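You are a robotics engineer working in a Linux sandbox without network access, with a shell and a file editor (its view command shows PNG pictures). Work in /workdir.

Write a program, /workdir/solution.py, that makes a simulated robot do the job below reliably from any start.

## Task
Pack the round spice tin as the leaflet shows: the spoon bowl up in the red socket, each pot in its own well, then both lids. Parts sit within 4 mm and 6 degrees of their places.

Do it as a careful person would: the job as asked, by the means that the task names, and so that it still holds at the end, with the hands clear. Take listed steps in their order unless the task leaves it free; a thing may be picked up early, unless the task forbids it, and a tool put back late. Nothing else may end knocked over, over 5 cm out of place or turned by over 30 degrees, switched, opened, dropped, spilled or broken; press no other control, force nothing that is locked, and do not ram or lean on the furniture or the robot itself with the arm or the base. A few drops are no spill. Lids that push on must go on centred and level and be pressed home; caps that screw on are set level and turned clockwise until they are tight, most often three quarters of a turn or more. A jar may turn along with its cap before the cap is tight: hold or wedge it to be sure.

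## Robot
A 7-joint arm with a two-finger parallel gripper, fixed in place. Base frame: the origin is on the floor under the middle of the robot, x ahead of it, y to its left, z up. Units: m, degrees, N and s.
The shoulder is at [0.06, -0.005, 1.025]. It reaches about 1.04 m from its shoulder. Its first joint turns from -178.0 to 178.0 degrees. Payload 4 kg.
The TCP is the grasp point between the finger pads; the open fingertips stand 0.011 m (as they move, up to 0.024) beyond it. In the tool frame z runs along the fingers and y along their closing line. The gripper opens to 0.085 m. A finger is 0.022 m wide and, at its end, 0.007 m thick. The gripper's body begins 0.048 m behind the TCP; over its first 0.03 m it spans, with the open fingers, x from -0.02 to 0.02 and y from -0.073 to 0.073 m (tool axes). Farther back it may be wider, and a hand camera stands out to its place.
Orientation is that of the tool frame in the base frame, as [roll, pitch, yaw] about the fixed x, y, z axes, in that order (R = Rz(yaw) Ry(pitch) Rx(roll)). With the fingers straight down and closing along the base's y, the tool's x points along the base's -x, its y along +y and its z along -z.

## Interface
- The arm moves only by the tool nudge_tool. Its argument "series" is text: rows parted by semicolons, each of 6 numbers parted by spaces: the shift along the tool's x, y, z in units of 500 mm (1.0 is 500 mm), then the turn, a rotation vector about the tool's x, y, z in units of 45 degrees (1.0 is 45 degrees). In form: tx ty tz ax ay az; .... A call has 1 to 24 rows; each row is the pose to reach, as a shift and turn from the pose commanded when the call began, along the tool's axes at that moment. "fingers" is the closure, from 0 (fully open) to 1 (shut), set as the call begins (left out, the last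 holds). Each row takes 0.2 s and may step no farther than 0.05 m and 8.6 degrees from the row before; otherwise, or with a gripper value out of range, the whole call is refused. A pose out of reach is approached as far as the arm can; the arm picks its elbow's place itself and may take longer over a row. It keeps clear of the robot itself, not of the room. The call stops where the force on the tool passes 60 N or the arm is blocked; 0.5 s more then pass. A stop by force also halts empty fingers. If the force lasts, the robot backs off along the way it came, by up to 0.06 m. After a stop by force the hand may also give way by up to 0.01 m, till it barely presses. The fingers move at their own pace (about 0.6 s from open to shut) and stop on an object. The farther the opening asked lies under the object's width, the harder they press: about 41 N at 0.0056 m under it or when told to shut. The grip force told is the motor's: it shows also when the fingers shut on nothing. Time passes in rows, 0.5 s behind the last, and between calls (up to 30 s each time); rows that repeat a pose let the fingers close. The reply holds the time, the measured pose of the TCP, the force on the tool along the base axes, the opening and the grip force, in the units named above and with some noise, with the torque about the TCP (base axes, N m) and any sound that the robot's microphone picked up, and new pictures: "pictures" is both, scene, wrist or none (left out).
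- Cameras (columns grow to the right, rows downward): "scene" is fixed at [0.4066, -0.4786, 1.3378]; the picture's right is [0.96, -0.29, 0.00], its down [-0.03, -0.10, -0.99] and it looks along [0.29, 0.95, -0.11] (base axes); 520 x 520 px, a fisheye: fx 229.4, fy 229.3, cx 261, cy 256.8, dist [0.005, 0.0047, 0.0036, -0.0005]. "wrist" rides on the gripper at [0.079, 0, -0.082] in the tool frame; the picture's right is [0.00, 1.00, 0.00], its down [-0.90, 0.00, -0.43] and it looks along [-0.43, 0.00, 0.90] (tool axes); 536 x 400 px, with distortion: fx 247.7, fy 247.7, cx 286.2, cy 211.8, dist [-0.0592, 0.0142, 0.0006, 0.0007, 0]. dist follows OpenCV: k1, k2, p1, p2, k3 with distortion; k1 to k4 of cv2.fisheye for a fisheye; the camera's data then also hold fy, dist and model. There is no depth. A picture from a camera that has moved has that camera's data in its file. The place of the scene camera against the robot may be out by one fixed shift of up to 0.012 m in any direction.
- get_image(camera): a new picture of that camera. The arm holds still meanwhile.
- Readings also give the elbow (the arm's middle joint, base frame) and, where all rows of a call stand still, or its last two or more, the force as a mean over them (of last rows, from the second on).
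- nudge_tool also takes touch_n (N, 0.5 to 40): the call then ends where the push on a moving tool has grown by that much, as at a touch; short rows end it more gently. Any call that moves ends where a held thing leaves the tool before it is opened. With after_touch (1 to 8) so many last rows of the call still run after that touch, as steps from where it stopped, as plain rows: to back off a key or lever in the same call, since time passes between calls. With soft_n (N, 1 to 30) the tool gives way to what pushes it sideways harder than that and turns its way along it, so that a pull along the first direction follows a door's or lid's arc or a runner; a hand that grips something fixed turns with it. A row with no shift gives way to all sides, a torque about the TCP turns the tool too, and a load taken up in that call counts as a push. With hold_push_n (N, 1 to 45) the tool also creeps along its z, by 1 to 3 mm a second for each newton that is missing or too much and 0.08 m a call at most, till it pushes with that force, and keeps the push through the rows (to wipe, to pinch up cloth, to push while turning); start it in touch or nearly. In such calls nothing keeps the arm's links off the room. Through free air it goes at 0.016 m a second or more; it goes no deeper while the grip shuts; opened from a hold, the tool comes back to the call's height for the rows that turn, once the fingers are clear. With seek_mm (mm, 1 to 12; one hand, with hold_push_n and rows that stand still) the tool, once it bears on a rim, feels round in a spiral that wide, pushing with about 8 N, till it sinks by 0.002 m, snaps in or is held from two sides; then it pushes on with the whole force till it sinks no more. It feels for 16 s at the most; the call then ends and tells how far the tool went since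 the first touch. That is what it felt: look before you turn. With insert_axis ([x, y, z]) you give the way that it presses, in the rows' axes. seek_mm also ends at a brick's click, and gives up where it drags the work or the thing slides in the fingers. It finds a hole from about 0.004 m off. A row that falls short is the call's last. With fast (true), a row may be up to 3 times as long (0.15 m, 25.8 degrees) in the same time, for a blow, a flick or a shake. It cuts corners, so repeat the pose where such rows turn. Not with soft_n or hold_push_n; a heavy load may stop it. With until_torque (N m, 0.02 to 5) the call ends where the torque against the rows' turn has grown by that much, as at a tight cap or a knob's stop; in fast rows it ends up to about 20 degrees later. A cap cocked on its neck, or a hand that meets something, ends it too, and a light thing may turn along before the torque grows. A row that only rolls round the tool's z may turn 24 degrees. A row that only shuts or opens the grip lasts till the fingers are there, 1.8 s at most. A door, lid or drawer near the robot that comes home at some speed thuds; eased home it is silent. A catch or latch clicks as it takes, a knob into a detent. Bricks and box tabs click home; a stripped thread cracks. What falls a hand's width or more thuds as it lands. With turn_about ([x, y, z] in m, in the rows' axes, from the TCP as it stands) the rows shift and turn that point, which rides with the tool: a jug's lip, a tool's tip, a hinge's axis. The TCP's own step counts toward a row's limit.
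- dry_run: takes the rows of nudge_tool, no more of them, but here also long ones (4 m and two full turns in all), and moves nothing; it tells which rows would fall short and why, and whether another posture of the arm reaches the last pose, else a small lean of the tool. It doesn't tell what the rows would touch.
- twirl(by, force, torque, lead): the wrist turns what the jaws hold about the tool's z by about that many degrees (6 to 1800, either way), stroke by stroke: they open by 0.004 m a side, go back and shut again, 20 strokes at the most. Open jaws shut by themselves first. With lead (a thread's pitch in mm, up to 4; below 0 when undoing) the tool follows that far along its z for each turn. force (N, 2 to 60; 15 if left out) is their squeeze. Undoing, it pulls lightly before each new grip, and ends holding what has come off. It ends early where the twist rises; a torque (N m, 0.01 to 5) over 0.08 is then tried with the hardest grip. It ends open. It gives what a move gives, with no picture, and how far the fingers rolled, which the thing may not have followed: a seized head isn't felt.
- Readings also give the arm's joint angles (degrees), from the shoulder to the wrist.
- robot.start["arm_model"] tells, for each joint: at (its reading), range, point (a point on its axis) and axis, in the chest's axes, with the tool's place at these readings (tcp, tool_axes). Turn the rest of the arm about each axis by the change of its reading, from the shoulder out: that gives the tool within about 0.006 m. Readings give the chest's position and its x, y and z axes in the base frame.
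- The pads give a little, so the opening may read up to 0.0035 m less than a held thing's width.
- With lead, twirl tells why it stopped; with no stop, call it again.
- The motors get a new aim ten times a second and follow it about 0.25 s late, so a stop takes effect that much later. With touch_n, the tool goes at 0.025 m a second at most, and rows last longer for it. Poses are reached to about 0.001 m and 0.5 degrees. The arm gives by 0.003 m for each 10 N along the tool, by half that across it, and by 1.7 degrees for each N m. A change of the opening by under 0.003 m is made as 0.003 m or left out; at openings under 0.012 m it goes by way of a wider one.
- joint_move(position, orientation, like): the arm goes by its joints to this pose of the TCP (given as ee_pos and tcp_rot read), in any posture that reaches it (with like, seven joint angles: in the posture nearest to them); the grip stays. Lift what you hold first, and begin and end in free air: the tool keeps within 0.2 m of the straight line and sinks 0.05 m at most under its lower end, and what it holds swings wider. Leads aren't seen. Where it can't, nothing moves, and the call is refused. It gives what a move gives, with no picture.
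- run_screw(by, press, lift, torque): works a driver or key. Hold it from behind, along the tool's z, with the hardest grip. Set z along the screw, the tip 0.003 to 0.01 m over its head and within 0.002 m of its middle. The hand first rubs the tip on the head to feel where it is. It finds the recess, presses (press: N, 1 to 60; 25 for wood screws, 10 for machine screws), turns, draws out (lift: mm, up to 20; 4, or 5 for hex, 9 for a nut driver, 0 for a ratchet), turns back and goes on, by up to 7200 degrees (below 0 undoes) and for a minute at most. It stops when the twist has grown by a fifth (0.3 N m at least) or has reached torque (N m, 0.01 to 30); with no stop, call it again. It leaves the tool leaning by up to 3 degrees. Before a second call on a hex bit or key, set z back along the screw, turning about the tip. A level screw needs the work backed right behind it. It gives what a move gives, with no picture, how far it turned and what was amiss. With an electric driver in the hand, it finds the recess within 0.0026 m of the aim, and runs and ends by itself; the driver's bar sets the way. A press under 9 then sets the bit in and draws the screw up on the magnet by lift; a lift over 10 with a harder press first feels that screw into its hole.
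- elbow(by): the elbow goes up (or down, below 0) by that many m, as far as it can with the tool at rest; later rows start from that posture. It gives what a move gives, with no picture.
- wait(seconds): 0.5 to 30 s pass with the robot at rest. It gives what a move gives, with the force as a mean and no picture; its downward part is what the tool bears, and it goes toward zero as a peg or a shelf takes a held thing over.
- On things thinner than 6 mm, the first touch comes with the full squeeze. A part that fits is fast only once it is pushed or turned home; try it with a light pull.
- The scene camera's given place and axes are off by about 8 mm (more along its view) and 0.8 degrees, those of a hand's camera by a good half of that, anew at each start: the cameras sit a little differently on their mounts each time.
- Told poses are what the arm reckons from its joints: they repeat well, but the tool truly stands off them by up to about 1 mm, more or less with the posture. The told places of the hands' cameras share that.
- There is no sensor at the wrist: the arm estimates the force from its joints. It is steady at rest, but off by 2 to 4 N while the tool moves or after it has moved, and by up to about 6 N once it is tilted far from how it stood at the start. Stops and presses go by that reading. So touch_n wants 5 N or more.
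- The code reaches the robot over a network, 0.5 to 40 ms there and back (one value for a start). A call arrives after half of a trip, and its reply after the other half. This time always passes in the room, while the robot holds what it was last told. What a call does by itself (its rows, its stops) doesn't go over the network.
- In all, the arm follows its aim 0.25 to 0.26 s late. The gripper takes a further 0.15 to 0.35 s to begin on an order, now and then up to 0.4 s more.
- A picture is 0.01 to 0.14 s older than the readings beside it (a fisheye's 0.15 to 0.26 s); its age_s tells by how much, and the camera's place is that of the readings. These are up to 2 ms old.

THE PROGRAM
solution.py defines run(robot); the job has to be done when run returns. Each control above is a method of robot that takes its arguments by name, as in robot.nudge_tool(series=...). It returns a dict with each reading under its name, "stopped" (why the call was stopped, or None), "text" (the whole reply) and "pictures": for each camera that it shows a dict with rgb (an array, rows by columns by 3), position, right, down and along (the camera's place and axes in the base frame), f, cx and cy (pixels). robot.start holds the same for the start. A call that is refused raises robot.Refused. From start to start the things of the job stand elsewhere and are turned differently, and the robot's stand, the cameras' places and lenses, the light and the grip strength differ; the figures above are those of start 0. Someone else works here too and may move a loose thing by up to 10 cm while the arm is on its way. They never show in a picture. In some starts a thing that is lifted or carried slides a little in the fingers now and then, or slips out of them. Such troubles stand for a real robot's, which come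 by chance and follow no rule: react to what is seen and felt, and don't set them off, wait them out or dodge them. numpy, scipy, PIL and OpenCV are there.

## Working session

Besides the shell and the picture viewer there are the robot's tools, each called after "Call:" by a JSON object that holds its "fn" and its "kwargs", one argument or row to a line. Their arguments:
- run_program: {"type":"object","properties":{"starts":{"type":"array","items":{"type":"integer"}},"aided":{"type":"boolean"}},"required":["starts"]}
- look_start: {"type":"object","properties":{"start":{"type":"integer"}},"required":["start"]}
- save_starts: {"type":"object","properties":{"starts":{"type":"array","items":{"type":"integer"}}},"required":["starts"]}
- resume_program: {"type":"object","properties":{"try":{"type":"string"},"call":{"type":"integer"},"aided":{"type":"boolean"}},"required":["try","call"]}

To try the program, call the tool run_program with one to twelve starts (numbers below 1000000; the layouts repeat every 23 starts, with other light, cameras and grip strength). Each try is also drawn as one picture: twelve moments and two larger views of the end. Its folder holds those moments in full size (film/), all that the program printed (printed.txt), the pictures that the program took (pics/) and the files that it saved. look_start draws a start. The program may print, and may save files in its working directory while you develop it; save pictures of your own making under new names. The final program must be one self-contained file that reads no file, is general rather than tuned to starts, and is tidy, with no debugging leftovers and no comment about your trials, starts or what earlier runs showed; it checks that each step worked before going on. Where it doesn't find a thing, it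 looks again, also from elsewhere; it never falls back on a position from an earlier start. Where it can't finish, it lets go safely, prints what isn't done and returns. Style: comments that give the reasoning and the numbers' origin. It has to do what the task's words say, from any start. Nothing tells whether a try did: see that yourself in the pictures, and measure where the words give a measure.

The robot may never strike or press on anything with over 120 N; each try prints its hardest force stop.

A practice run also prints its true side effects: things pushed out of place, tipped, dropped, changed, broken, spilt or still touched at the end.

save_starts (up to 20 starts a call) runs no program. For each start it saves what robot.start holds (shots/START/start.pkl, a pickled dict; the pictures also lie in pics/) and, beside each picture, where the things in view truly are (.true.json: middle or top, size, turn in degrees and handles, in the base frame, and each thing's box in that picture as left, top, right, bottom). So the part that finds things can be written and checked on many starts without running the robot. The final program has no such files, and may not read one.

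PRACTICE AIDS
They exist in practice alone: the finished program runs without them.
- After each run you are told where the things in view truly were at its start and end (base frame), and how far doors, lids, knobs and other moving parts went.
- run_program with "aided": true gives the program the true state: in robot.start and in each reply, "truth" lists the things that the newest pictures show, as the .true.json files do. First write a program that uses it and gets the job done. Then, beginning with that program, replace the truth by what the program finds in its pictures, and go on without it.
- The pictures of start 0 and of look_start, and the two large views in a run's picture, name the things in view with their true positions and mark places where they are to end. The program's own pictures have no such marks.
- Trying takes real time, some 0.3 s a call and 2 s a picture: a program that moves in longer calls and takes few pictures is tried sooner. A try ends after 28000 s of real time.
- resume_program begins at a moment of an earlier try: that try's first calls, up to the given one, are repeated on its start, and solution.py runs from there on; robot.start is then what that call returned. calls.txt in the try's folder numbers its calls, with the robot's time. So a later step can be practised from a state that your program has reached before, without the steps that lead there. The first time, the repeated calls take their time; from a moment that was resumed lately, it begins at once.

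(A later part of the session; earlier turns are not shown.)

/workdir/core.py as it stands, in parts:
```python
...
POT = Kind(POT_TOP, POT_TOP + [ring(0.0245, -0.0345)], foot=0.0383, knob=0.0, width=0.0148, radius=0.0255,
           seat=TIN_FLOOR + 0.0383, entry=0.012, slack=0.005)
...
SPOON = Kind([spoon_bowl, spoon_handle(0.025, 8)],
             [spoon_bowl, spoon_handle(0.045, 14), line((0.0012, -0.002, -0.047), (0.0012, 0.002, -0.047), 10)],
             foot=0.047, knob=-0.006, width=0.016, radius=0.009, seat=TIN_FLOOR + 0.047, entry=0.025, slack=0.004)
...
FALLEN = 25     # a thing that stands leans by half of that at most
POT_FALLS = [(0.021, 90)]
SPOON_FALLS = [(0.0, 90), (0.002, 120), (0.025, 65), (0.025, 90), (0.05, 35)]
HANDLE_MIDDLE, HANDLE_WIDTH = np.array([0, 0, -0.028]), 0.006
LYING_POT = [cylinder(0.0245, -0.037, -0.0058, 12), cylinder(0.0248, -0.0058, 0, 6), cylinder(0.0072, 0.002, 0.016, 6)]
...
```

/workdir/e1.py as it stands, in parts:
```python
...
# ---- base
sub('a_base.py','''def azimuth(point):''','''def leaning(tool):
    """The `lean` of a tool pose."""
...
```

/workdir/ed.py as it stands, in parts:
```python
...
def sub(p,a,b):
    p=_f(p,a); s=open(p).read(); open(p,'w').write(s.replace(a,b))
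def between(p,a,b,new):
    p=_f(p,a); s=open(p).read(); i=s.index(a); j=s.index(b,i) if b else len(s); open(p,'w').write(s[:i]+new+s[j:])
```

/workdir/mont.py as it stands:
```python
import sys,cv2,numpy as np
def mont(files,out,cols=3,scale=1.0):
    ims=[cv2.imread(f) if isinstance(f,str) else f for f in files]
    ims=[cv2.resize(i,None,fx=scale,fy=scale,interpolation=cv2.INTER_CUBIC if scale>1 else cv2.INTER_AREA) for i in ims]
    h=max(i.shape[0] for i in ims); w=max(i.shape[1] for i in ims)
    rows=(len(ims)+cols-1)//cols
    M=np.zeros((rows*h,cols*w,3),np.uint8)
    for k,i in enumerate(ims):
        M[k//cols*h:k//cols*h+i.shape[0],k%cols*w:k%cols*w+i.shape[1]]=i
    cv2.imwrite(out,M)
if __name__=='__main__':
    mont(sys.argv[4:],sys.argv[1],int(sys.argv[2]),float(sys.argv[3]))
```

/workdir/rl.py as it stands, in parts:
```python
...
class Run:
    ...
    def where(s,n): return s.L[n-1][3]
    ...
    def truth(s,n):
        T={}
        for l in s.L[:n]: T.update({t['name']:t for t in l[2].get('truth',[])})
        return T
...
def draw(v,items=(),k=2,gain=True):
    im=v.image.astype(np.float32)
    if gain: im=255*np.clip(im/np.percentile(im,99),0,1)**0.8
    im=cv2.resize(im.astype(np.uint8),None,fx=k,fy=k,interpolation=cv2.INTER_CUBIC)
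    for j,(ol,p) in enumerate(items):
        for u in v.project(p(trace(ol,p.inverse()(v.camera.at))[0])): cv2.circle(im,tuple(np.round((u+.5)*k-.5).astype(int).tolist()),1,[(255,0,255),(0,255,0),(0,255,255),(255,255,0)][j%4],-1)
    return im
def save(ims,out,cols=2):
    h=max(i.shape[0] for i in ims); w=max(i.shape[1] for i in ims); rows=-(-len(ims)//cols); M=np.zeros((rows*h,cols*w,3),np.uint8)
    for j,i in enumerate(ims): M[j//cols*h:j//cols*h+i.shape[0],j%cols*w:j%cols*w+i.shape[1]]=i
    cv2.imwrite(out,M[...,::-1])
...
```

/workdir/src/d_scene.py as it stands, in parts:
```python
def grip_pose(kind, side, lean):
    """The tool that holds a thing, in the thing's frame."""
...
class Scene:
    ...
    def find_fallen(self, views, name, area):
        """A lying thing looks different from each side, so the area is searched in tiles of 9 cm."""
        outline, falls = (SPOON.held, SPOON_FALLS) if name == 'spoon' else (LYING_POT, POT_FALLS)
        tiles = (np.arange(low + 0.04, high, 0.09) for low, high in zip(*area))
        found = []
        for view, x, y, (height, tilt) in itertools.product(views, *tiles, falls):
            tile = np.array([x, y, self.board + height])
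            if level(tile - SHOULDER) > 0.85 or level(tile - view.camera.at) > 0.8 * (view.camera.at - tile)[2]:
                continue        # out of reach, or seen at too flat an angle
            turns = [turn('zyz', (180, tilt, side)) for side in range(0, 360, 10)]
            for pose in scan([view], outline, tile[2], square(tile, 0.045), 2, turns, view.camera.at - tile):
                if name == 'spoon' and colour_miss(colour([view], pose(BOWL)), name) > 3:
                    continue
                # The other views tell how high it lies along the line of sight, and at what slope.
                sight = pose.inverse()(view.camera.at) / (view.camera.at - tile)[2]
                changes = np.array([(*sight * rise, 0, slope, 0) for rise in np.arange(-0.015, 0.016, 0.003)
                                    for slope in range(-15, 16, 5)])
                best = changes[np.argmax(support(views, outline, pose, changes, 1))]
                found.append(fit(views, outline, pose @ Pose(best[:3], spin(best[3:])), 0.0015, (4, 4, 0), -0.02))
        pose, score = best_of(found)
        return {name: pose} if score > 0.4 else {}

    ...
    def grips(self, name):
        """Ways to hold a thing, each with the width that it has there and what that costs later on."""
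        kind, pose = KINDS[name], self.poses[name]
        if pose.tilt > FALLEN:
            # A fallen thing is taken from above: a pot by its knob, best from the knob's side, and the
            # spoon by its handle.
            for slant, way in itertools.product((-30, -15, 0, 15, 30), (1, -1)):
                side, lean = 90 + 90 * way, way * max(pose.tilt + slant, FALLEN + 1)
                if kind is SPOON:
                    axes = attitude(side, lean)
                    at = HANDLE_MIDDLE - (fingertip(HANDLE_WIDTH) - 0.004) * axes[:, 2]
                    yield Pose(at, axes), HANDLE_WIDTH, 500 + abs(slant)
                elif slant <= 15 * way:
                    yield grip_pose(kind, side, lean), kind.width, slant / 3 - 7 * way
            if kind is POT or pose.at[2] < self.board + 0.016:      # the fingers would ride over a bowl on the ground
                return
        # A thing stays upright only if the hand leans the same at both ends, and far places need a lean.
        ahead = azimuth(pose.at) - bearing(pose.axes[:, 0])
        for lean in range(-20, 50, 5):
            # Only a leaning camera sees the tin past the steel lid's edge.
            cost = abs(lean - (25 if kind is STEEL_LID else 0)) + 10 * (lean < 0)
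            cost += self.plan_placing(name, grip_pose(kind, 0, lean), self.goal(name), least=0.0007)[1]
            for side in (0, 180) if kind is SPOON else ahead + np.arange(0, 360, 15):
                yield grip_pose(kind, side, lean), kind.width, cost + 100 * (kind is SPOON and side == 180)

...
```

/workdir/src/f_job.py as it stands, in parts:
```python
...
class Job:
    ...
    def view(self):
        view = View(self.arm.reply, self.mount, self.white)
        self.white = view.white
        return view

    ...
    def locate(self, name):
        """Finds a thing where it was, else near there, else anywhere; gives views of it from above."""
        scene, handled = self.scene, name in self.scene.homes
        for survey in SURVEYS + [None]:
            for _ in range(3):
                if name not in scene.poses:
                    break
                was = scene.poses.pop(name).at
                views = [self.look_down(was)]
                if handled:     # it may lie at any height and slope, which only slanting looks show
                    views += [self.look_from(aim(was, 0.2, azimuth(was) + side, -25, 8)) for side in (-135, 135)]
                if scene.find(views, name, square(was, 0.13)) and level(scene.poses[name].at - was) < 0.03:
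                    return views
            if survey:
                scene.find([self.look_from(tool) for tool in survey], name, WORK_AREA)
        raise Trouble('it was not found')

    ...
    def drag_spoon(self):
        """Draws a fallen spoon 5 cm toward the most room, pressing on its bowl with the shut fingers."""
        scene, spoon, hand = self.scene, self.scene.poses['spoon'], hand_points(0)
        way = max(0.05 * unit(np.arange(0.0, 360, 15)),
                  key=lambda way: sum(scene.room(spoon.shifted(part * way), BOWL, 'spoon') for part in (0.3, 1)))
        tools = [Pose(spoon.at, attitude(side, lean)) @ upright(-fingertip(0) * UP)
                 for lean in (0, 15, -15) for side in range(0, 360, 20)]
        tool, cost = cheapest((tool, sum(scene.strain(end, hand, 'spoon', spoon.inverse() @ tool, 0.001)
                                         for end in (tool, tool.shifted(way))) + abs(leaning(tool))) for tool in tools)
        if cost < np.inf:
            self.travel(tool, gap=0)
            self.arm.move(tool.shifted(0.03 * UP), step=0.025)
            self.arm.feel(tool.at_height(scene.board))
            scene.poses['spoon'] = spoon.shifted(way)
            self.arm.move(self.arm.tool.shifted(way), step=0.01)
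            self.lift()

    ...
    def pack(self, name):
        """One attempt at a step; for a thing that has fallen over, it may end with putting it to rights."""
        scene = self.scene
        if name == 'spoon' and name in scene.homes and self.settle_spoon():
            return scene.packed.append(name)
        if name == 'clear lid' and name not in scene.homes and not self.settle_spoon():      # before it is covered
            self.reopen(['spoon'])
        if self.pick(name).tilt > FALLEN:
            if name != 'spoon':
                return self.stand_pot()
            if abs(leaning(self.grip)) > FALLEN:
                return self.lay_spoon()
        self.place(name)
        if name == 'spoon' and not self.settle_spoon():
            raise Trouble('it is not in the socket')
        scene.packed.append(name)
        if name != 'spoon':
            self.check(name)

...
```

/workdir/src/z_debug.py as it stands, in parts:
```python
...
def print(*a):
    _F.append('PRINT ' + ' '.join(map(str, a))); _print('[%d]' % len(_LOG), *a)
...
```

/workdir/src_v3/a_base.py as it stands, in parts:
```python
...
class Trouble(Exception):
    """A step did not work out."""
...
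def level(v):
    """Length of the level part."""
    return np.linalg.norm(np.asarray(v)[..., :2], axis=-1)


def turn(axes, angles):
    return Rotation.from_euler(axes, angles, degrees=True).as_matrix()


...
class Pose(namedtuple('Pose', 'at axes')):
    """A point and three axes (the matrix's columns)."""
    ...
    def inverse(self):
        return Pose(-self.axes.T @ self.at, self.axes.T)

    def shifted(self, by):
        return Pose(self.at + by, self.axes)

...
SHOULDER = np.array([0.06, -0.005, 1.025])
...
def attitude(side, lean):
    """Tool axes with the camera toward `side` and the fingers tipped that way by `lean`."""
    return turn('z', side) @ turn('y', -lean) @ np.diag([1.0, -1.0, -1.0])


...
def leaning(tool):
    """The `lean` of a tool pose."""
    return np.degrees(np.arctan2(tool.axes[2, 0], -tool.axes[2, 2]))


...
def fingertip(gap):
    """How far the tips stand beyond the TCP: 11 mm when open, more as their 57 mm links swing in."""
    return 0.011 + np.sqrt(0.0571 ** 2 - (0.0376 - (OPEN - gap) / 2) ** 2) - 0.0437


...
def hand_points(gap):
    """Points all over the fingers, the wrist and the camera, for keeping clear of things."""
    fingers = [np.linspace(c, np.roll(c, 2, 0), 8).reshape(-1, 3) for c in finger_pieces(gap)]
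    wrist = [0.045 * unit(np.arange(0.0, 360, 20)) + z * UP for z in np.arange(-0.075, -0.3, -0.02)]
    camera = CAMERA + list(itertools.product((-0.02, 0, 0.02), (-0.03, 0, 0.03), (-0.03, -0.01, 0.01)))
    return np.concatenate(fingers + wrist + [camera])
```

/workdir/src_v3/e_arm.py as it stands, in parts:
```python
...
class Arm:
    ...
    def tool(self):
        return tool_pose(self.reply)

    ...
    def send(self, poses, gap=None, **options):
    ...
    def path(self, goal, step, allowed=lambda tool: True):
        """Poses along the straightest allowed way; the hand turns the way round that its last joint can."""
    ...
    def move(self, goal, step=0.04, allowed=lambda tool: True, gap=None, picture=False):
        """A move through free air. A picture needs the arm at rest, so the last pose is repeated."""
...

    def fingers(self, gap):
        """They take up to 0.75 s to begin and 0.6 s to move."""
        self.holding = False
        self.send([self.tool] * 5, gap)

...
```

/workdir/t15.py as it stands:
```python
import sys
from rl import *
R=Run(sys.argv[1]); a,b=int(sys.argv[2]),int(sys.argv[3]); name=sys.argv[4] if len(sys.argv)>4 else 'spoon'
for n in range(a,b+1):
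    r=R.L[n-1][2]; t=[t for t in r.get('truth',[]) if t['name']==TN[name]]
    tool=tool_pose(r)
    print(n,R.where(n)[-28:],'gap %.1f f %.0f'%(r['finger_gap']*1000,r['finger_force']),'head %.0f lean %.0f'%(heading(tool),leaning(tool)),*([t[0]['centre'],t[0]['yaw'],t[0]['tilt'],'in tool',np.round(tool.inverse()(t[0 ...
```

View /workdir/v/a.png

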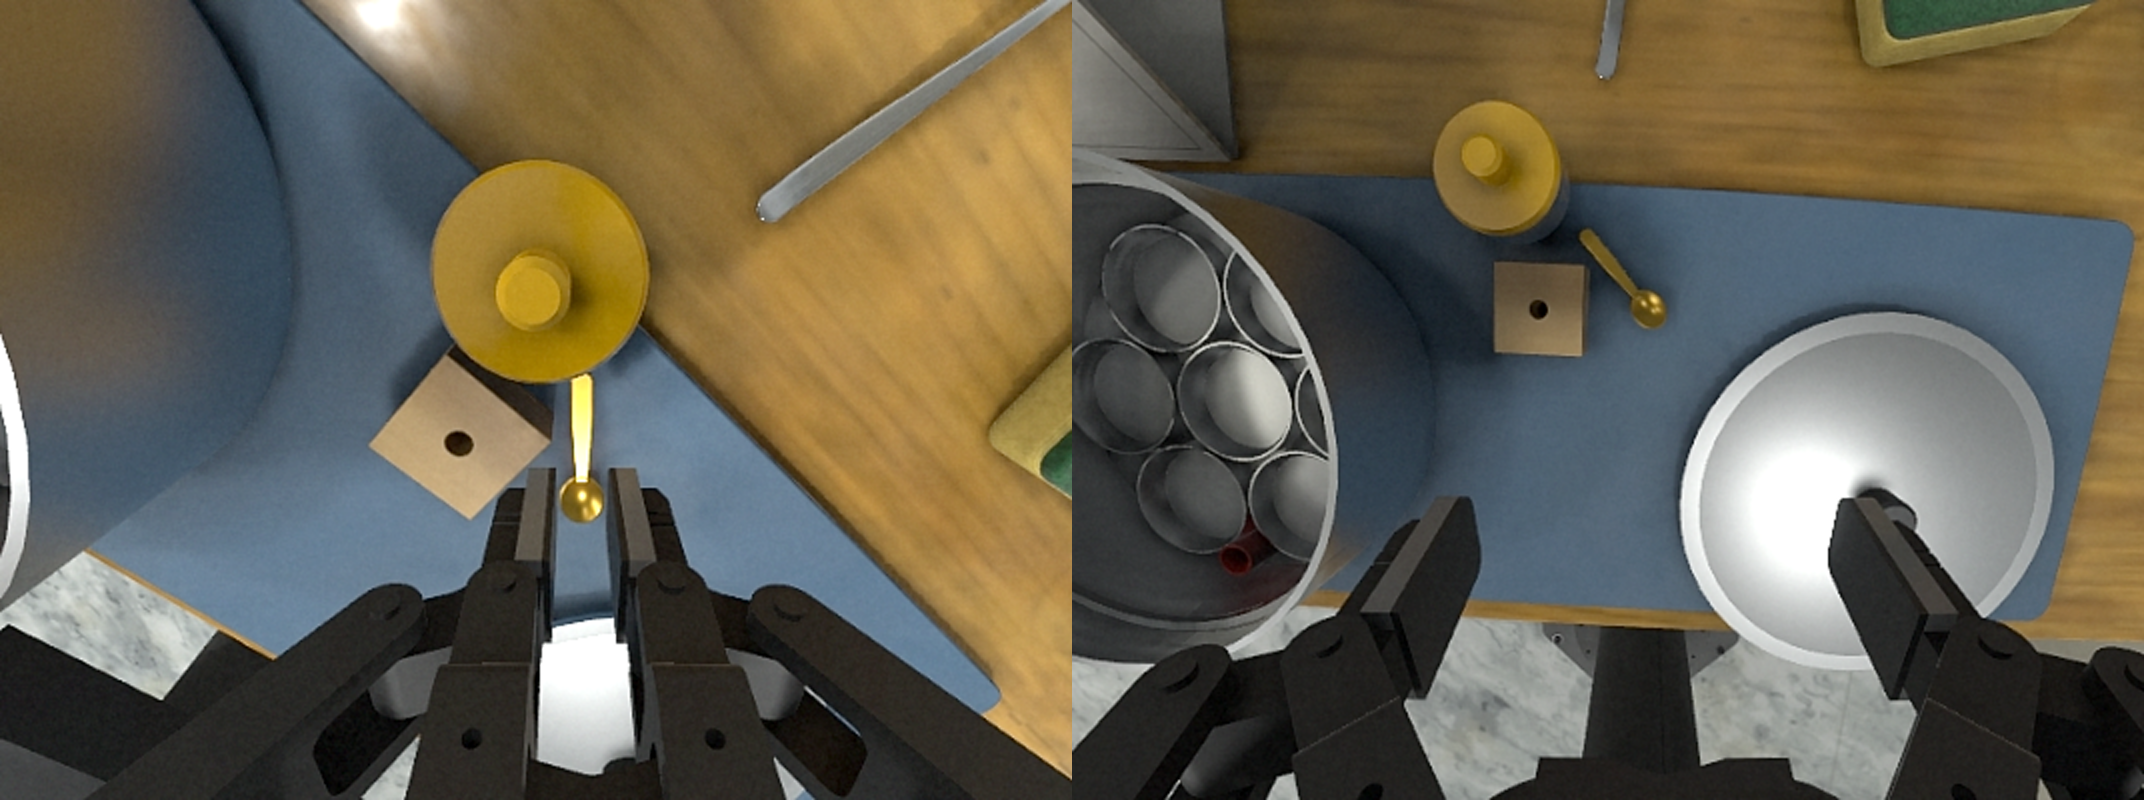

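```bash
cd /workdir && cp -r src src_v4 && cat > /tmp/e.py <<'E'
from ed import *
sub('a_base.py', """    wrist = [0.045""", """    fingers += [edges[::2] * (0, 1, 1) for edges in fingers]
    wrist = [0.045""")
between('d_scene.py', "            for slant, way in itertools.product((-30", "            if kind is POT or pose.at[2]", '''            for slant, way in itertools.product((-30, -15, 0, 15, 30), (1, -1)):
                side, lean = 90 + 90 * way, way * (90 + slant)
                if kind is SPOON and abs(slant) <= 15:
                    axes = attitude(side, lean)
                    at = HANDLE_MIDDLE - (fingertip(HANDLE_WIDTH) - 0.004) * axes[:, 2]
                    yield Pose(at, axes), HANDLE_WIDTH, 500 + abs(slant)
                elif kind is POT and slant <= 15 * way:
                    yield grip_pose(kind, side, lean), kind.width, slant / 3 - 7 * way
''')
sub('d_scene.py', '''        outline, falls = (SPOON.held, SPOON_FALLS) if name == 'spoon' else (LYING_POT, POT_FALLS)
''', '''        outline, falls, farthest = (SPOON.held, SPOON_FALLS, 0.33) if name == 'spoon' else (LYING_POT, POT_FALLS, 0.6)
''')
between('d_scene.py', "            if level(tile - SHOULDER) > 0.85", "            turns = [turn('zyz', (180, tilt", '''            eye = view.camera.at - tile
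            if level(tile - SHOULDER) > 0.85 or np.linalg.norm(eye) > farthest or level(eye) > 0.8 * eye[2]:
                continue        # out of reach, too small to tell, or seen at too flat an angle
''')
sub('d_scene.py', "2, turns, view.camera.at - tile):", "2, turns, eye):")
sub('d_scene.py', "sight = pose.inverse()(view.camera.at) / (view.camera.at - tile)[2]", "sight = pose.inverse()(view.camera.at) / eye[2]")
sub('f_job.py', '''        scene, handled = self.scene, name in self.scene.homes
        for survey''', '''        scene, handled, last = self.scene, name in self.scene.homes, self.scene.poses.get(name)
        for survey''')
sub('f_job.py', '''        raise Trouble('it was not found')''', '''        if last:        # the next attempt begins there again
            scene.poses[name] = last
        raise Trouble('it was not found')''')
sub('f_job.py', '''            self.arm.move(self.arm.tool.shifted(way), step=0.01)
''', '''            self.arm.wipe(way)
''')
sub('e_arm.py', '''    def fingers(self, gap):''', '''    def wipe(self, way):
        """From a touch, builds up a light push and keeps it on along the way."""
        self.send([self.tool] * 6 + self.path(self.tool.shifted(way), 0.004), hold_push_n=8)

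    def fingers(self, gap):''')
sub('f_job.py', "if abs(leaning(self.grip)) > FALLEN:", "if abs(leaning(self.grip)) > 60:        # held by its handle")
E
PYTHONPATH=. python /tmp/e.py && ./mk.sh x_spoon.py && cat t33.py && time python t7.py | tail -5
```

```text
1352 core.py
import sys
from rl import *
for nm,R in runs(*sys.argv[1:]):
    for n in range(2,len(R.L)-2):
        if R.where(n).endswith('drag_spoon>feel'):
            a,b=R.truth(n-1)[TN['spoon']],R.truth(n+2)[TN['spoon']]; r0,r1=R.L[n-1][2],R.L[n][2]
            print(nm,n,'tilt',a['tilt'],b['tilt'],'spoon moved',np.round(1000*np.subtract(b['centre'],a['centre']))[:2],'hand',np.round(1000*np.subtract(r1['ee_pos'],r0['ee_pos'])),'lean %.0f'%leaning(tool_pose(r0)),'tip %.1f'%(1000*(r0['ee_pos'][2]-fingertip(0)-0.789)),r0['force'],r1['force'])
18 L-10 drop 1.5 tw 11>-3 gap 0.038 room 1.7 | settle L0 drop 4.5 0.1
19 L-10 drop 1.5 tw -7>-25 gap 0.038 room 1.7 | settle L0 drop 4.5 0.1
20 L-10 drop 1.5 tw 11>-3 gap 0.038 room 1.7 | settle L0 drop 4.5 0.1
21 L0 drop 4.5 tw 2>-14 gap 0.038 room 0.2 | settle L0 drop 4.5 0.1
22 L0 drop 4.5 tw -2>79 gap 0.038 room 0.2 | settle L0 drop 4.5 0.2
real	0m3.539s
user	0m3.597s
sys	0m0.061s
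```

Call:
{"fn": "run_program", "kwargs": {
  "starts": [13,9,4,17],
  "aided": true
}}

```text
start 13: the program ran to its end; ended at 558 s after 165 calls; force stops 0; side effects: none; picture: runs/025_start13/film.png
truly, at the start (base frame, m): round spice tin middle [0.568, 0.224, 0.832], turned -90.0 degrees; white spice pot middle [0.642, 0.379, 0.816], turned -90.0 degrees; yellow spice pot middle [0.673, 0.087, 0.816], turned 7.0 degrees; red spice pot middle [0.471, 0.454, 0.816], turned 60.0 degrees; green spice pot middle [0.47, 0.365, 0.816], turned -176.0 degrees; brown spice pot middle [0.638, 0.456, 0.816], turned -90.0 degrees; black spice pot middle [0.568, 0.374, 0.816], turned -90.0 degrees; orange spice pot middle [0.568, 0.451, 0.816], turned -90.0 degrees; brass spice spoon middle [0.618, 0.071, 0.822], turned -90.0 degrees; clear inner lid middle [0.568, 0.604, 0.798], turned -90.0 degrees; steel tin lid middle [0.529, -0.095, 0.807], turned 129.0 degrees
truly, at the end (base frame, m): round spice tin middle [0.568, 0.224, 0.832], turned -90.0 degrees; white spice pot middle [0.642, 0.379, 0.816], turned -90.0 degrees; yellow spice pot middle [0.673, 0.087, 0.816], turned 7.0 degrees; red spice pot middle [0.471, 0.454, 0.816], turned 60.0 degrees; green spice pot middle [0.47, 0.365, 0.816], turned -176.0 degrees; brown spice pot middle [0.638, 0.456, 0.816], turned -90.0 degrees; black spice pot middle [0.568, 0.374, 0.816], turned -90.0 degrees; orange spice pot middle [0.568, 0.451, 0.816], turned -90.0 degrees; brass spice spoon middle [0.61, 0.044, 0.791], turned -121.0 degrees; clear inner lid middle [0.568, 0.604, 0.798], turned -90.0 degrees; steel tin lid middle [0.529, -0.095, 0.807], turned 129.0 degrees;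 spoon rest middle [0.623, 0.076, 0.8], turned -89.0 degrees; sponge middle [0.78, -0.11, 0.796]; teaspoon middle [0.795, 0.04, 0.787], turned -8.0 degrees; foil sachet middle [0.809, 0.16, 0.784], turned -99.0 degrees; dial middle [0.93, -0.085, 0.828], turned to 0.0 degrees (shut 0.0, open 355.0)
truly, parts that move: dial turns from 0 (shut) to 355 (open) degrees: 0 at the start, 0 to 0 on the way, 0 at the end
[29] RES 0  attempts 1 x 1.2 y -2.3 tilt 2 yaw 0 tin [0.568, 0.224]
[39] fell [0.613, 0.072, 0.822] 16
[61] RES 1  attempts 1 x 1.1 y -1.2 tilt 1 yaw -5 tin [0.568, 0.224]
[71] fell [0.576, 0.073, 0.791] 88
[86] spoon the fingers met something on the way down
[98] spoon the fingers met something on the way down
[147] spoon there was no room or reach for the hand
[164] spoon there was no room or reach for the hand
[165] RES 2  attempts 0 x -120.2 y 178.5 tilt 88 yaw -31 tin [0.568, 0.224]

start 9: the program ran to its end; ended at 538 s after 139 calls; force stops 0; side effects: none; picture: runs/025_start9/film.png
truly, at the start (base frame, m): round spice tin middle [0.568, 0.174, 0.832], turned -90.0 degrees; white spice pot middle [0.642, 0.329, 0.816], turned -90.0 degrees; yellow spice pot middle [0.518, 0.022, 0.816], turned -90.0 degrees; red spice pot middle [0.474, 0.432, 0.816], turned -170.0 degrees; green spice pot middle [0.471, 0.324, 0.816], turned -81.0 degrees; brown spice pot middle [0.638, 0.406, 0.816], turned -90.0 degrees; black spice pot middle [0.724, 0.069, 0.807], turned -159.0 degrees; orange spice pot middle [0.568, 0.401, 0.816], turned -90.0 degrees; clear inner lid middle [0.568, 0.554, 0.798], turned -90.0 degrees; steel tin lid middle [0.552, -0.219, 0.807], turned -92.0 degrees; long blue board middle [0.568,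 0.194, 0.784], turned -90.0 degrees; spoon rest middle [0.618, 0.022, 0.8], turned -90.0 degrees
truly, at the end (base frame, m): round spice tin middle [0.568, 0.174, 0.832], turned -90.0 degrees; white spice pot middle [0.642, 0.329, 0.816], turned -90.0 degrees; yellow spice pot middle [0.518, 0.022, 0.816], turned -90.0 degrees; red spice pot middle [0.474, 0.432, 0.816], turned -170.0 degrees; green spice pot middle [0.471, 0.324, 0.816], turned -81.0 degrees; brown spice pot middle [0.638, 0.406, 0.816], turned -90.0 degrees; black spice pot middle [0.724, 0.069, 0.807], turned -159.0 degrees; orange spice pot middle [0.568, 0.401, 0.816], turned -90.0 degrees; brass spice spoon middle [0.616, 0.011, 0.813], turned -40.0 degrees; clear inner lid middle [0.568, 0.554, 0.798], turned -90.0 degrees; steel tin lid middle [0.552, -0.219, 0.807], turned -92.0 degrees; spoon rest middle [0.626, 0.023, 0.8], turned -90.0 degrees; long blue board middle [0.568, 0.194, 0.784], turned -90.0 degrees; teaspoon middle [0.795, -0.01, 0.787], turned -8.0 degrees; foil sachet middle [0.809, 0.11, 0.784], turned -99.0 degrees; sponge middle [0.78, -0.16, 0.796]
[29] RES 0  attempts 1 x 1.1 y 0.8 tilt 0 yaw -0 tin [0.568, 0.174]
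[39] fell [0.585, 0.016, 0.806] 120
[55] spoon there was no room or reach for the hand
[72] spoon there was no room or reach for the hand
[89] spoon there was no room or reach for the hand
[105] spoon the fingers closed to 0.0 mm, not on its 16 mm
[121] spoon there was no room or reach for the hand
[139] RES 1  attempts 0 x -126.1 y 163.8 tilt 90 yaw 50 tin [0.568, 0.174]

start 4: the program ran to its end; ended at 447 s after 127 calls; force stops 0; side effects: none; picture: runs/025_start4/film.png
truly, at the start (base frame, m): round spice tin middle [0.668, 0.024, 0.832], turned -90.0 degrees; white spice pot middle [0.742, 0.179, 0.816], turned -90.0 degrees; yellow spice pot middle [0.568, -0.119, 0.816], turned 16.0 degrees; red spice pot middle [0.598, 0.256, 0.816], turned -90.0 degrees; green spice pot middle [0.594, 0.179, 0.816], turned -90.0 degrees; brown spice pot middle [0.738, 0.256, 0.816], turned -90.0 degrees; black spice pot middle [0.668, 0.174, 0.816], turned -90.0 degrees; orange spice pot middle [0.668, 0.251, 0.816], turned -90.0 degrees; brass spice spoon middle [0.718, -0.129, 0.822], turned -90.0 degrees; clear inner lid middle [0.668, 0.404, 0.798], turned -90.0 degrees; steel tin lid middle [0.644, -0.339, 0.807], turned -71.0 degrees; spoon rest middle [0.718, -0.128, 0.8], turned -90.0 degrees; long blue board middle [0.668, 0.044, 0.784], turned -90.0 degrees
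truly, at the end (base frame, m): round spice tin middle [0.668, 0.024, 0.832], turned -90.0 degrees; yellow spice pot middle [0.568, -0.119, 0.816], turned 16.0 degrees; red spice pot middle [0.598, 0.256, 0.816], turned -90.0 degrees; green spice pot middle [0.594, 0.179, 0.816], turned -90.0 degrees; brown spice pot middle [0.738, 0.256, 0.816], turned -90.0 degrees; orange spice pot middle [0.668, 0.251, 0.816], turned -90.0 degrees; brass spice spoon middle [0.713, -0.125, 0.812], turned 141.0 degrees; clear inner lid middle [0.668, 0.404, 0.798], turned -90.0 degrees; steel tin lid middle [0.644, -0.339, 0.807], turned -71.0 degrees; spoon rest middle [0.723, -0.113, 0.8], turned -87.0 degrees; long blue board middle [0.668, 0.044, 0.784], turned -90.0 degrees; teaspoon middle [0.895, -0.16, 0.787], turned -8.0 degrees; foil sachet middle [0.909, -0.041, 0.784], turned -99.0 degrees; sponge middle [0.88, -0.31, 0.796]; sugar bowl lid middle [1.055, -0.105, 0.856], turned -70.0 degrees; sugar bowl middle [1.055, -0.105, 0.812], turned -70.0 degrees
truly, parts that move: dial turns from 0 (shut) to 355 (open) degrees: 0 at the start, 0 to 0 on the way, 0 at the end
[39] RES 0  attempts 1 x -0.5 y 1.0 tilt 2 yaw 0 tin [0.668, 0.024]
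[49] fell [0.708, -0.164, 0.803] 120
[59] spoon there is no way there
[65] spoon there is no way there
[94] spoon the fingers closed to 0.0 mm, not on its 16 mm
[108] spoon there was no room or reach for the hand
[127] RES 1  attempts 0 x -123.8 y 149.1 tilt 90 yaw -129 tin [0.668, 0.024]

start 17: the program ran to its end; ended at 546 s after 141 calls; force stops 0; side effects: none; picture: runs/025_start17/film.png
truly, at the start (base frame, m): round spice tin middle [0.618, 0.024, 0.832], turned -90.0 degrees; white spice pot middle [0.692, 0.179, 0.816], turned -90.0 degrees; yellow spice pot middle [0.521, -0.133, 0.816], turned 140.0 degrees; red spice pot middle [0.548, 0.256, 0.816], turned -90.0 degrees; green spice pot middle [0.544, 0.179, 0.816], turned -90.0 degrees; brown spice pot middle [0.688, 0.256, 0.816], turned -90.0 degrees; black spice pot middle [0.618, 0.174, 0.816], turned -90.0 degrees; orange spice pot middle [0.618, 0.251, 0.816], turned -90.0 degrees; brass spice spoon middle [0.668, -0.129, 0.822], turned -90.0 degrees; clear inner lid middle [0.606, 0.432, 0.798], turned -177.0 degrees; steel tin lid middle [0.591, -0.299, 0.807], turned 178.0 degrees; long blue board middle [0.618, 0.044, 0.784], turned -90.0 degrees; spoon rest middle [0.668, -0.128, 0.8], turned -90.0 degrees
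truly, at the end (base frame, m): round spice tin middle [0.618, 0.024, 0.832], turned -90.0 degrees; white spice pot middle [0.692, 0.179, 0.816], turned -90.0 degrees; yellow spice pot middle [0.521, -0.133, 0.816], turned 140.0 degrees; red spice pot middle [0.548, 0.256, 0.816], turned -90.0 degrees; green spice pot middle [0.544, 0.179, 0.816], turned -90.0 degrees; brown spice pot middle [0.688, 0.256, 0.816], turned -90.0 degrees; black spice pot middle [0.618, 0.174, 0.816], turned -90.0 degrees; orange spice pot middle [0.618, 0.251, 0.816], turned -90.0 degrees; brass spice spoon middle [0.631, -0.129, 0.791], turned -10.0 degrees; clear inner lid middle [0.606, 0.432, 0.798], turned -177.0 degrees; steel tin lid middle [0.591, -0.299, 0.807], turned 178.0 degrees; spoon rest middle [0.677, -0.123, 0.8], turned -90.0 degrees; long blue board middle [0.618, 0.044, 0.784], turned -90.0 degrees; foil sachet middle [0.859, -0.04, 0.784], turned -99.0 degrees; teaspoon middle [0.845, -0.16, 0.787], turned -8.0 degrees; sponge middle [0.83, -0.31, 0.796]
truly, parts that move: kettle switch turns from 0 (shut) to 14 (open) degrees: -0 at the start, -0 to -0 on the way, -0 at the end; dial turns from 0 (shut) to 355 (open) degrees: 0 at the start, 0 to 0 on the way, 0 at the end
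[29] RES 0  attempts 1 x 0.6 y -0.6 tilt 0 yaw -0 tin [0.618, 0.024]
[39] fell [0.631, -0.113, 0.804] 117
[56] spoon it was not found
[73] spoon there was no room or reach for the hand
[91] spoon there was no room or reach for the hand
[109] spoon there was no room or reach for the hand
[140] spoon there was no room or reach for the hand
[141] RES 1  attempts 0 x -91.5 y 152.7 tilt 90 yaw 80 tin [0.618, 0.024]
```

```bash
cd /workdir && python t33.py 025; for s in 13 9 4 17; do echo == $s; grep -E "PRINT|plan_grasp|find_fallen|confirm spoon|lay_spoon>feel|pick>feel|>grip" runs/025_start$s/full.txt | cut -c1-130 | tail -n +8; done
```

```text
025_start13 144 tilt 127 123 spoon moved [-6. -2.] hand [ 35. -31. -10.] lean -0 tip 9.6 [0.0, -1.0, 1.2] [-4.3, 4.5, 6.3]
025_start13 161 tilt 123 88 spoon moved [-9.  0.] hand [ 35. -31.  -9.] lean 0 tip 9.2 [-0.9, -1.2, 1.3] [-5.7, 2.8, 6.8]
025_start17 70 tilt 117 117 spoon moved [0. 0.] hand [-22. -39. -11.] lean 0 tip 10.8 [-0.1, -0.2, 2.3] [4.5, 6.3, 7.3]
025_start17 88 tilt 114 90 spoon moved [-1. -8.] hand [-22. -39. -11.] lean 0 tip 10.6 [-1.1, 2.8, 1.8] [3.9, 7.8, 8.2]
025_start17 106 tilt 90 90 spoon moved [-19. -35.] hand [-22. -41.   0.] lean -0 tip 4.5 [-0.5, -0.2, 0.8] [3.5, 4.0, 7.6]
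025_start17 137 tilt 90 90 spoon moved [-25.   8.] hand [-39.  22. -16.] lean 0 tip 15.9 [0.5, -1.3, 2.3] [6.4, -4.4, 7.0]
025_start4 105 tilt 88 88 spoon moved [-38. -22.] hand [-40. -23.  -0.] lean -0 tip 4.5 [0.6, -0.3, 1.8] [3.9, 1.0, 8.2]
025_start9 52 tilt 120 120 spoon moved [0. 0.] hand [-11. -44. -16.] lean 0 tip 15.8 [-1.0, -0.5, 3.3] [0.6, 6.3, 7.1]
025_start9 69 tilt 120 119 spoon moved [0. 0.] hand [-11. -44. -15.] lean 0 tip 15.4 [-0.2, 0.5, 1.0] [2.6, 6.5, 8.8]
025_start9 86 tilt 119 117 spoon moved [-1.  1.] hand [  1. -46. -15.] lean -0 tip 14.8 [1.0, 1.1, 1.2] [0.3, 6.4, 8.0]
025_start9 118 tilt 112 90 spoon moved [  2. -40.] hand [  2. -47.  -0.] lean -0 tip 4.7 [-0.4, -1.0, 1.2] [-2.1, 4.3, 9.0]
== 13
   confirm spoon True [-1.1 -1.3 -0.6] tilt 13/16
49 _until>pick>feel t128.6 [0.6131, 0.0711, 0.8539] gap38.0 F[-1.5, -1.5, -0.1]   
50 _until>pick>grip>fingers t130.7 [0.6131, 0.0711, 0.8539] gap15.6 F[-1.4, -1.5, 0.1]   
PRINT RES 1  attempts 1 x 1.1 y -1.2 tilt 1 yaw -5 tin [0.568, 0.224]
PRINT fell [0.576, 0.073, 0.791] 88
   find_fallen spoon [-0.6 -0.5  2.2] tilt 87/88
   find_fallen spoon [-0.9 -0.4  2.6] tilt 87/88
   plan_grasp spoon lean -90 twist -74 gap 0.013
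   confirm spoon True [-0.6 -0.3  2.1] tilt 86/88
86 _until>pick>feel t252.6 [0.58, 0.0628, 0.8294] gap12.8 F[-1.6, -1.4, 2.2] stopped in row 11: the force on the tool changed by a
PRINT spoon the fingers met something on the way down
   find_fallen spoon [-0.8 -0.4  2.4] tilt 86/88
   plan_grasp spoon lean -90 twist -75 gap 0.013
   confirm spoon True [-0.5 -0.4  2. ] tilt 86/88
98 _until>pick>feel t300.4 [0.5805, 0.0617, 0.8295] gap12.8 F[-2.8, -1.0, 1.3] stopped in row 11: the force on the tool changed by
PRINT spoon the fingers met something on the way down
   find_fallen spoon [-1.  -0.3  2.4] tilt 87/88
   plan_grasp spoon lean -90 twist -75 gap 0.013
   confirm spoon True [-0.7 -0.3  2. ] tilt 86/88
110 _until>pick>feel t348.6 [0.5796, 0.0625, 0.8143] gap13.2 F[-3.1, -1.1, 4.3]   
111 _until>pick>grip>fingers t350.5 [0.5798, 0.0622, 0.8141] gap6.8 F[-1.7, -0.8, 3.0]   
115 _until>lay_spoon>feel t360.4 [0.6139, 0.0669, 0.8353] gap6.8 F[-1.3, -0.5, 1.2] stopped in row 7: the force on the tool change
   find_fallen spoon [-1.1 -1.3  2.5] tilt 89/90
   plan_grasp spoon lean -75 twist 32 gap 0.028
   confirm spoon True [-0.5 -1.   2.3] tilt 88/90
127 _until>pick>feel t408.1 [0.6112, 0.0633, 0.8351] gap27.6 F[-1.6, -0.7, 5.4]   
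128 _until>pick>grip>fingers t410.3 [0.6117, 0.0632, 0.8371] gap6.0 F[-1.5, -0.1, 5.9]   
133 _until>lay_spoon>feel t419.6 [0.6244, 0.0593, 0.8373] gap6.4 F[-1.9, -1.8, 1.8] stopped in row 7: the force on the tool change
   find_fallen spoon [-0.2 -3.7  0.6] tilt 125/127
   plan_grasp None
PRINT spoon there was no room or reach for the hand
   find_fallen spoon [ 0.9 -2.6  1.7] tilt 121/123
   find_fallen spoon [ 0.7 -2.6  1.3] tilt 123/123
   plan_grasp None
PRINT spoon there was no room or reach for the hand
PRINT RES 2  attempts 0 x -120.2 y 178.5 tilt 88 yaw -31 tin [0.568, 0.224]
== 9
   find_fallen spoon [-0.1  0.3 -0.3] tilt 122/120
   plan_grasp None
PRINT spoon there was no room or reach for the hand
   find_fallen spoon [-0.1  1.  -0.9] tilt 121/120
   find_fallen spoon [ 0.3  0.7 -0.9] tilt 121/120
   plan_grasp None
PRINT spoon there was no room or reach for the hand
   find_fallen spoon [-0.5  1.1 -0.3] tilt 120/119
   find_fallen spoon [-0.3  1.1 -0.2] tilt 120/119
   plan_grasp None
PRINT spoon there was no room or reach for the hand
   find_fallen spoon [-0.2  0.9 -0.8] tilt 119/117
   find_fallen spoon [-0.1  0.5 -0.9] tilt 119/117
   plan_grasp spoon lean -90 twist 21 gap 0.018
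   confirm spoon True [ 0.   0.5 -0.9] tilt 119/117
104 _until>pick>feel t421.7 [0.5828, 0.0176, 0.831] gap17.7 F[-2.2, -2.3, 8.7]   
105 _until>pick>grip>fingers t423.8 [0.5838, 0.0173, 0.83] gap0.0 F[-1.4, -1.2, 8.5]   
PRINT spoon the fingers closed to 0.0 mm, not on its 16 mm
   find_fallen spoon [-0.3  0.3 -0.8] tilt 113/112
   plan_grasp None
PRINT spoon there was no room or reach for the hand
   find_fallen spoon [-0.9  0.3  0.2] tilt 90/90
   plan_grasp spoon lean -90 twist 52 gap 0.028
   confirm spoon True [-0.8  0.2 -0.1] tilt 91/90
132 _until>pick>feel t524.8 [0.5902, -0.0067, 0.8135] gap28.5 F[-1.0, -1.3, 4.9]   
133 _until>pick>grip>fingers t526.9 [0.5907, -0.0065, 0.814] gap6.8 F[-0.8, -0.8, 5.1]   
137 _until>lay_spoon>feel t534.3 [0.6238, 0.0196, 0.8359] gap6.8 F[0.0, 0.7, 1.8] stopped in row 7: the force on the tool changed 
PRINT RES 1  attempts 0 x -126.1 y 163.8 tilt 90 yaw 50 tin [0.568, 0.174]
== 4
   find_fallen spoon [ 0.6 -0.4  0.1] tilt 112/120
   find_fallen spoon [-0.2 -0.6  1.7] tilt 117/120
   plan_grasp spoon lean 75 twist -88 gap 0.028
PRINT spoon there is no way there
   find_fallen spoon [-0.2 -0.8  2. ] tilt 117/120
   plan_grasp spoon lean 75 twist -88 gap 0.028
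PRINT spoon there is no way there
   find_fallen spoon [-0.5 -1.7  2. ] tilt 120/120
   plan_grasp spoon lean 90 twist -88 gap 0.028
   confirm spoon True [-0.1 -1.   1.7] tilt 116/120
76 _until>pick>feel t272.6 [0.708, -0.1647, 0.8267] gap27.7 F[0.4, -1.3, 2.0]   
77 _until>pick>grip>fingers t274.6 [0.7085, -0.1651, 0.8269] gap6.8 F[0.3, -0.7, 1.9]   
81 _until>lay_spoon>feel t282.7 [0.7131, -0.1325, 0.8351] gap6.8 F[0.0, 1.7, 2.0] stopped in row 7: the force on the tool changed 
   find_fallen spoon [-2.  -0.2  0.8] tilt 127/131
   plan_grasp spoon lean -90 twist 55 gap 0.028
   confirm spoon True [-1.9 -0.3  0.9] tilt 127/131
93 _until>pick>feel t330.9 [0.6967, -0.1416, 0.8308] gap28.1 F[0.5, -0.8, 3.3]   
94 _until>pick>grip>fingers t333.0 [0.6965, -0.1421, 0.8315] gap0.0 F[0.5, -1.5, 5.1]   
PRINT spoon the fingers closed to 0.0 mm, not on its 16 mm
   find_fallen spoon [-0.8 -0.3  2.2] tilt 87/88
   plan_grasp None
PRINT spoon there was no room or reach for the hand
   find_fallen spoon [-0.7  0.   2.4] tilt 87/88
   plan_grasp spoon lean 90 twist -80 gap 0.028
   confirm spoon True [-0.6 -0.1  2.2] tilt 86/88
120 _until>pick>feel t433.3 [0.6536, -0.1381, 0.8134] gap28.1 F[0.2, -1.2, 2.7]   
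121 _until>pick>grip>fingers t435.2 [0.6534, -0.138, 0.8139] gap6.8 F[-0.3, -0.6, 3.5]   
125 _until>lay_spoon>feel t443.4 [0.7195, -0.1183, 0.835] gap6.8 F[-0.2, 0.7, 1.6] stopped in row 8: the force on the tool changed
PRINT RES 1  attempts 0 x -123.8 y 149.1 tilt 90 yaw -129 tin [0.668, 0.024]
== 17
   find_fallen spoon None
   find_fallen spoon None
   find_fallen spoon None
PRINT spoon it was not found
   find_fallen spoon [-0.  -0.3  0.6] tilt 115/117
   find_fallen spoon [-1.4 -0.1  1.1] tilt 120/117
   plan_grasp None
PRINT spoon there was no room or reach for the hand
   find_fallen spoon [-0.1  0.1 -0.5] tilt 115/114
   find_fallen spoon [-0.2  0.2 -0.6] tilt 117/114
   plan_grasp None
PRINT spoon there was no room or reach for the hand
   find_fallen spoon [-0.6  0.8  0.1] tilt 91/90
   find_fallen spoon [-0.5  0.9  0.2] tilt 90/90
   plan_grasp None
PRINT spoon there was no room or reach for the hand
   find_fallen spoon [-0.6  0.7  0.1] tilt 91/90
   plan_grasp spoon lean -90 twist -29 gap 0.028
   confirm spoon True [-0.4  0.6 -0.1] tilt 91/90
120 _until>pick>feel t480.5 [0.6145, -0.1669, 0.8128] gap28.3 F[-0.5, -0.5, 4.0]   
121 _until>pick>grip>fingers t482.8 [0.6154, -0.1674, 0.8136] gap6.8 F[-1.3, 0.8, 5.7]   
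125 _until>lay_spoon>feel t491.8 [0.6649, -0.1325, 0.8353] gap6.8 F[-0.3, 0.1, 0.5] stopped in row 7: the force on the tool change
   find_fallen spoon [-0.6 -0.6 -0.8] tilt 93/90
   plan_grasp None
PRINT spoon there was no room or reach for the hand
PRINT RES 1  attempts 0 x -91.5 y 152.7 tilt 90 yaw 80 tin [0.618, 0.024]
```

```bash
cd /workdir && python t15.py 025_start4 76 84; python t15.py 025_start13 110 118;  python t15.py 025_start13 127 136; python t15.py 025_start17 121 128; python - <<'E'
from rl import *
for nm,ns in (('025_start4',(80,81,82,83)),('025_start13',(114,115,116,117,133,135)),('025_start17',(124,125,127)),('025_start9',(136,137,139))):
    R=Run(nm)
    for n in ns: print(nm,n,R.truth(n)['spoon rest']['centre'],R.truth(n)['spoon rest']['yaw'],R.L[n-1][2]['ee_pos'])
R=Run('025_start13')
print([(n,R.where(n)[-20:]) for n in R.pics if 80<n<140])
save([draw(R.view(n),k=1) for n in (84,96,119,125)if n in R.pics]+[draw(Run('025_start4').view(n),k=1) for n in Run('025_start4').pics if 72<n<92][:4],'v/a.png',4)
E
```

```text
76 _until>pick>feel gap 27.7 f 1 head 256 lean -26 [0.708, -0.164, 0.803] 169.0 120 in tool [ 9.9 -0.6 21.5]
77 _until>pick>grip>fingers gap 6.8 f 26 head 256 lean -26 [0.708, -0.164, 0.803] 166.0 118 in tool [ 9.8 -0.  21.8]
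78 _until>pick>lift>move gap 6.8 f 26 head 256 lean -26 [0.698, -0.161, 0.949] 166.0 118 in tool [ 9.6  0.1 22.2]
79 _until>lay_spoon>move gap 6.8 f 26 head 220 lean 0 [0.705, -0.138, 0.942] 130.0 92 in tool [ 9.8  0.2 21.4]
80 _until>lay_spoon>move gap 6.8 f 26 head 220 lean 0 [0.706, -0.137, 0.826] 130.0 92 in tool [ 9.1  0.3 21.8]
81 _until>lay_spoon>feel gap 6.8 f 26 head 220 lean 0 [0.706, -0.139, 0.813] 130.0 92 in tool [ 9.5 -0.4 22.1]
82 til>lay_spoon>let_go>fingers gap 16.0 f 0 head 220 lean 0 [0.702, -0.139, 0.807] 120.0 131 in tool [12.6  2.2 28.2]
83 l>lay_spoon>let_go>lift>move gap 16.0 f 0 head 220 lean 0 [0.702, -0.139, 0.807] 120.0 131 in tool [ 11.4   1.7 113.5]
84 on>locate_tin>look_down>move gap 85.1 f 0 head 3 lean 13 [0.702, -0.139, 0.807] 120.0 131 in tool [ 48.1 165.1 154.3]
110 _until>pick>feel gap 13.2 f 0 head -67 lean -4 [0.576, 0.073, 0.791] 23.0 88 in tool [-9.5 -0.7 24. ]
111 _until>pick>grip>fingers gap 6.8 f 24 head -67 lean -4 [0.576, 0.073, 0.791] 23.0 89 in tool [-9.9 -0.6 23.8]
112 _until>pick>lift>move gap 6.8 f 24 head -67 lean -4 [0.575, 0.073, 0.94] 23.0 89 in tool [-10.    0.1  23.2]
113 _until>lay_spoon>move gap 6.8 f 24 head 40 lean 0 [0.606, 0.062, 0.941] 130.0 93 in tool [-9.3 -0.4 23.9]
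114 _until>lay_spoon>move gap 6.8 f 24 head 40 lean 0 [0.607, 0.061, 0.826] 130.0 93 in tool [-8.8 -0.2 23.1]
115 _until>lay_spoon>feel gap 6.8 f 24 head 40 lean -0 [0.606, 0.062, 0.812] 130.0 91 in tool [-9.2 -1.2 23.3]
116 til>lay_spoon>let_go>fingers gap 16.0 f 0 head 40 lean -0 [0.607, 0.061, 0.812] 129.0 90 in tool [-9.   0.2 23.4]
117 l>lay_spoon>let_go>lift>move gap 16.0 f 0 head 40 lean -0 [0.607, 0.061, 0.812] 129.0 90 in tool [ -8.8   0.6 109.2]
118 on>locate_tin>look_down>move gap 85.2 f 0 head 24 lean 13 [0.607, 0.061, 0.812] 129.0 90 in tool [ -5.8 163.2 137.4]
127 _until>pick>feel gap 27.6 f 0 head 39 lean 13 [0.607, 0.061, 0.812] 129.0 90 in tool [-9.9 -0.9 21.4]
128 _until>pick>grip>fingers gap 6.0 f 22 head 39 lean 13 [0.609, 0.062, 0.812] 129.0 90 in tool [-8.6 -0.7 23.8]
129 _until>pick>lift>move gap 6.0 f 23 head 39 lean 13 [0.608, 0.062, 0.937] 129.0 90 in tool [-9.   0.  24.1]
130 _until>pick>lift>move gap 6.0 f 23 head 39 lean 13 [0.609, 0.062, 0.94] 129.0 90 in tool [-8.5 -0.6 24.1]
131 _until>lay_spoon>move gap 6.0 f 22 head 100 lean 16 [0.625, 0.057, 0.941] -170.0 92 in tool [-9.4  0.5 23.7]
132 _until>lay_spoon>move gap 6.0 f 22 head 99 lean 16 [0.624, 0.057, 0.825] -171.0 92 in tool [-9.2  0.6 24. ]
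133 _until>lay_spoon>feel gap 6.4 f 23 head 100 lean 15 [0.625, 0.057, 0.812] -170.0 91 in tool [-8.9  0.4 23.8]
134 til>lay_spoon>let_go>fingers gap 16.0 f 0 head 100 lean 15 [0.625, 0.046, 0.805] -170.0 127 in tool [-21.2  -1.5  27.8]
135 l>lay_spoon>let_go>lift>move gap 16.0 f 0 head 100 lean 15 [0.625, 0.046, 0.806] -170.0 127 in tool [-43.3  -0.5 109.5]
136 on>locate_tin>look_down>move gap 85.2 f 0 head 24 lean 14 [0.625, 0.046, 0.806] -170.0 127 in tool [  1.  184.1 145.7]
121 _until>pick>grip>fingers gap 6.8 f 42 head -45 lean 1 [0.609, -0.16, 0.791] -135.0 90 in tool [-10.1  -0.7  22.5]
122 _until>pick>lift>move gap 6.8 f 43 head -45 lean 1 [0.608, -0.161, 0.942] -135.0 90 in tool [-10.2   0.2  21.7]
123 _until>lay_spoon>move gap 6.8 f 43 head 30 lean 0 [0.656, -0.136, 0.944] -60.0 89 in tool [-9.3 -0.3 21.9]
124 _until>lay_spoon>move gap 6.8 f 43 head 30 lean 0 [0.656, -0.137, 0.827] -60.0 89 in tool [-9.9  0.1 22.3]
125 _until>lay_spoon>feel gap 6.8 f 43 head 30 lean 0 [0.656, -0.137, 0.813] -60.0 90 in tool [-10.   -0.5  22.3]
126 til>lay_spoon>let_go>fingers gap 16.0 f 0 head 30 lean 0 [0.656, -0.137, 0.813] -60.0 90 in tool [-10.   -0.4  22.3]
127 l>lay_spoon>let_go>lift>move gap 16.0 f 0 head 30 lean 0 [0.656, -0.137, 0.813] -60.0 90 in tool [ -9.6   0.5 108.1]
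128 on>locate_tin>look_down>move gap 85.2 f 0 head 3 lean 13 [0.656, -0.137, 0.813] -60.0 90 in tool [ 52.9 161.8 150. ]
025_start4 80 [0.725, -0.123, 0.8] -77.0 [0.7132, -0.1313, 0.8478]
025_start4 81 [0.725, -0.123, 0.8] -77.0 [0.7131, -0.1325, 0.8351]
025_start4 82 [0.725, -0.123, 0.8] -77.0 [0.7131, -0.1325, 0.8352]
025_start4 83 [0.725, -0.123, 0.8] -77.0 [0.712, -0.1326, 0.9205]
025_start13 114 [0.621, 0.072, 0.8] -89.0 [0.6138, 0.0666, 0.8491]
025_start13 115 [0.621, 0.072, 0.8] -89.0 [0.6139, 0.0669, 0.8353]
025_start13 116 [0.622, 0.071, 0.8] -89.0 [0.6139, 0.0669, 0.8354]
025_start13 117 [0.622, 0.071, 0.8] -89.0 [0.6138, 0.0669, 0.9212]
025_start13 133 [0.622, 0.074, 0.8] -89.0 [0.6244, 0.0593, 0.8373]
025_start13 135 [0.622, 0.074, 0.8] -89.0 [0.624, 0.0591, 0.923]
025_start17 124 [0.67, -0.129, 0.8] -90.0 [0.6645, -0.1321, 0.8493]
025_start17 125 [0.67, -0.129, 0.8] -90.0 [0.6649, -0.1325, 0.8353]
025_start17 127 [0.67, -0.13, 0.8] -90.0 [0.6642, -0.1323, 0.9211]
025_start9 136 [0.625, 0.023, 0.8] -90.0 [0.6216, 0.0195, 0.8502]
025_start9 137 [0.626, 0.023, 0.8] -90.0 [0.6238, 0.0196, 0.8359]
025_start9 139 [0.626, 0.023, 0.8] -90.0 [0.6225, 0.02, 0.9215]
[(81, 'til>pick>locate>move'), (84, '_until>pick>move'), (88, 'e_tin>look_down>move'), (89, 'il>settle_spoon>move'), (90, 'ocate>look_down>move'), (91, 'til>pick>locate>move'), (93, 'til>pick>locate>move'), (96, '_until>pick>move'), (100, 'e_tin>look_down>move'), (101, 'il>settle_spoon>move'), (102, 'ocate>look_down>move'), (103, 'til>pick>locate>move'), (105, 'til>pick>locate>move'), (108, '_until>pick>move'), (118, 'e_tin>look_down>move'), (119, 'il>settle_spoon>move'), (120, 'ocate>look_down>move'), (121, 'til>pick>locate>move'), (123, 'til>pick>locate>move'), (125, '_until>pick>move'), (136, 'e_tin>look_down>move'),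 (137, 'il>settle_spoon>move'), (138, 'ocate>look_down>move'), (139, 'til>pick>locate>move')]
```

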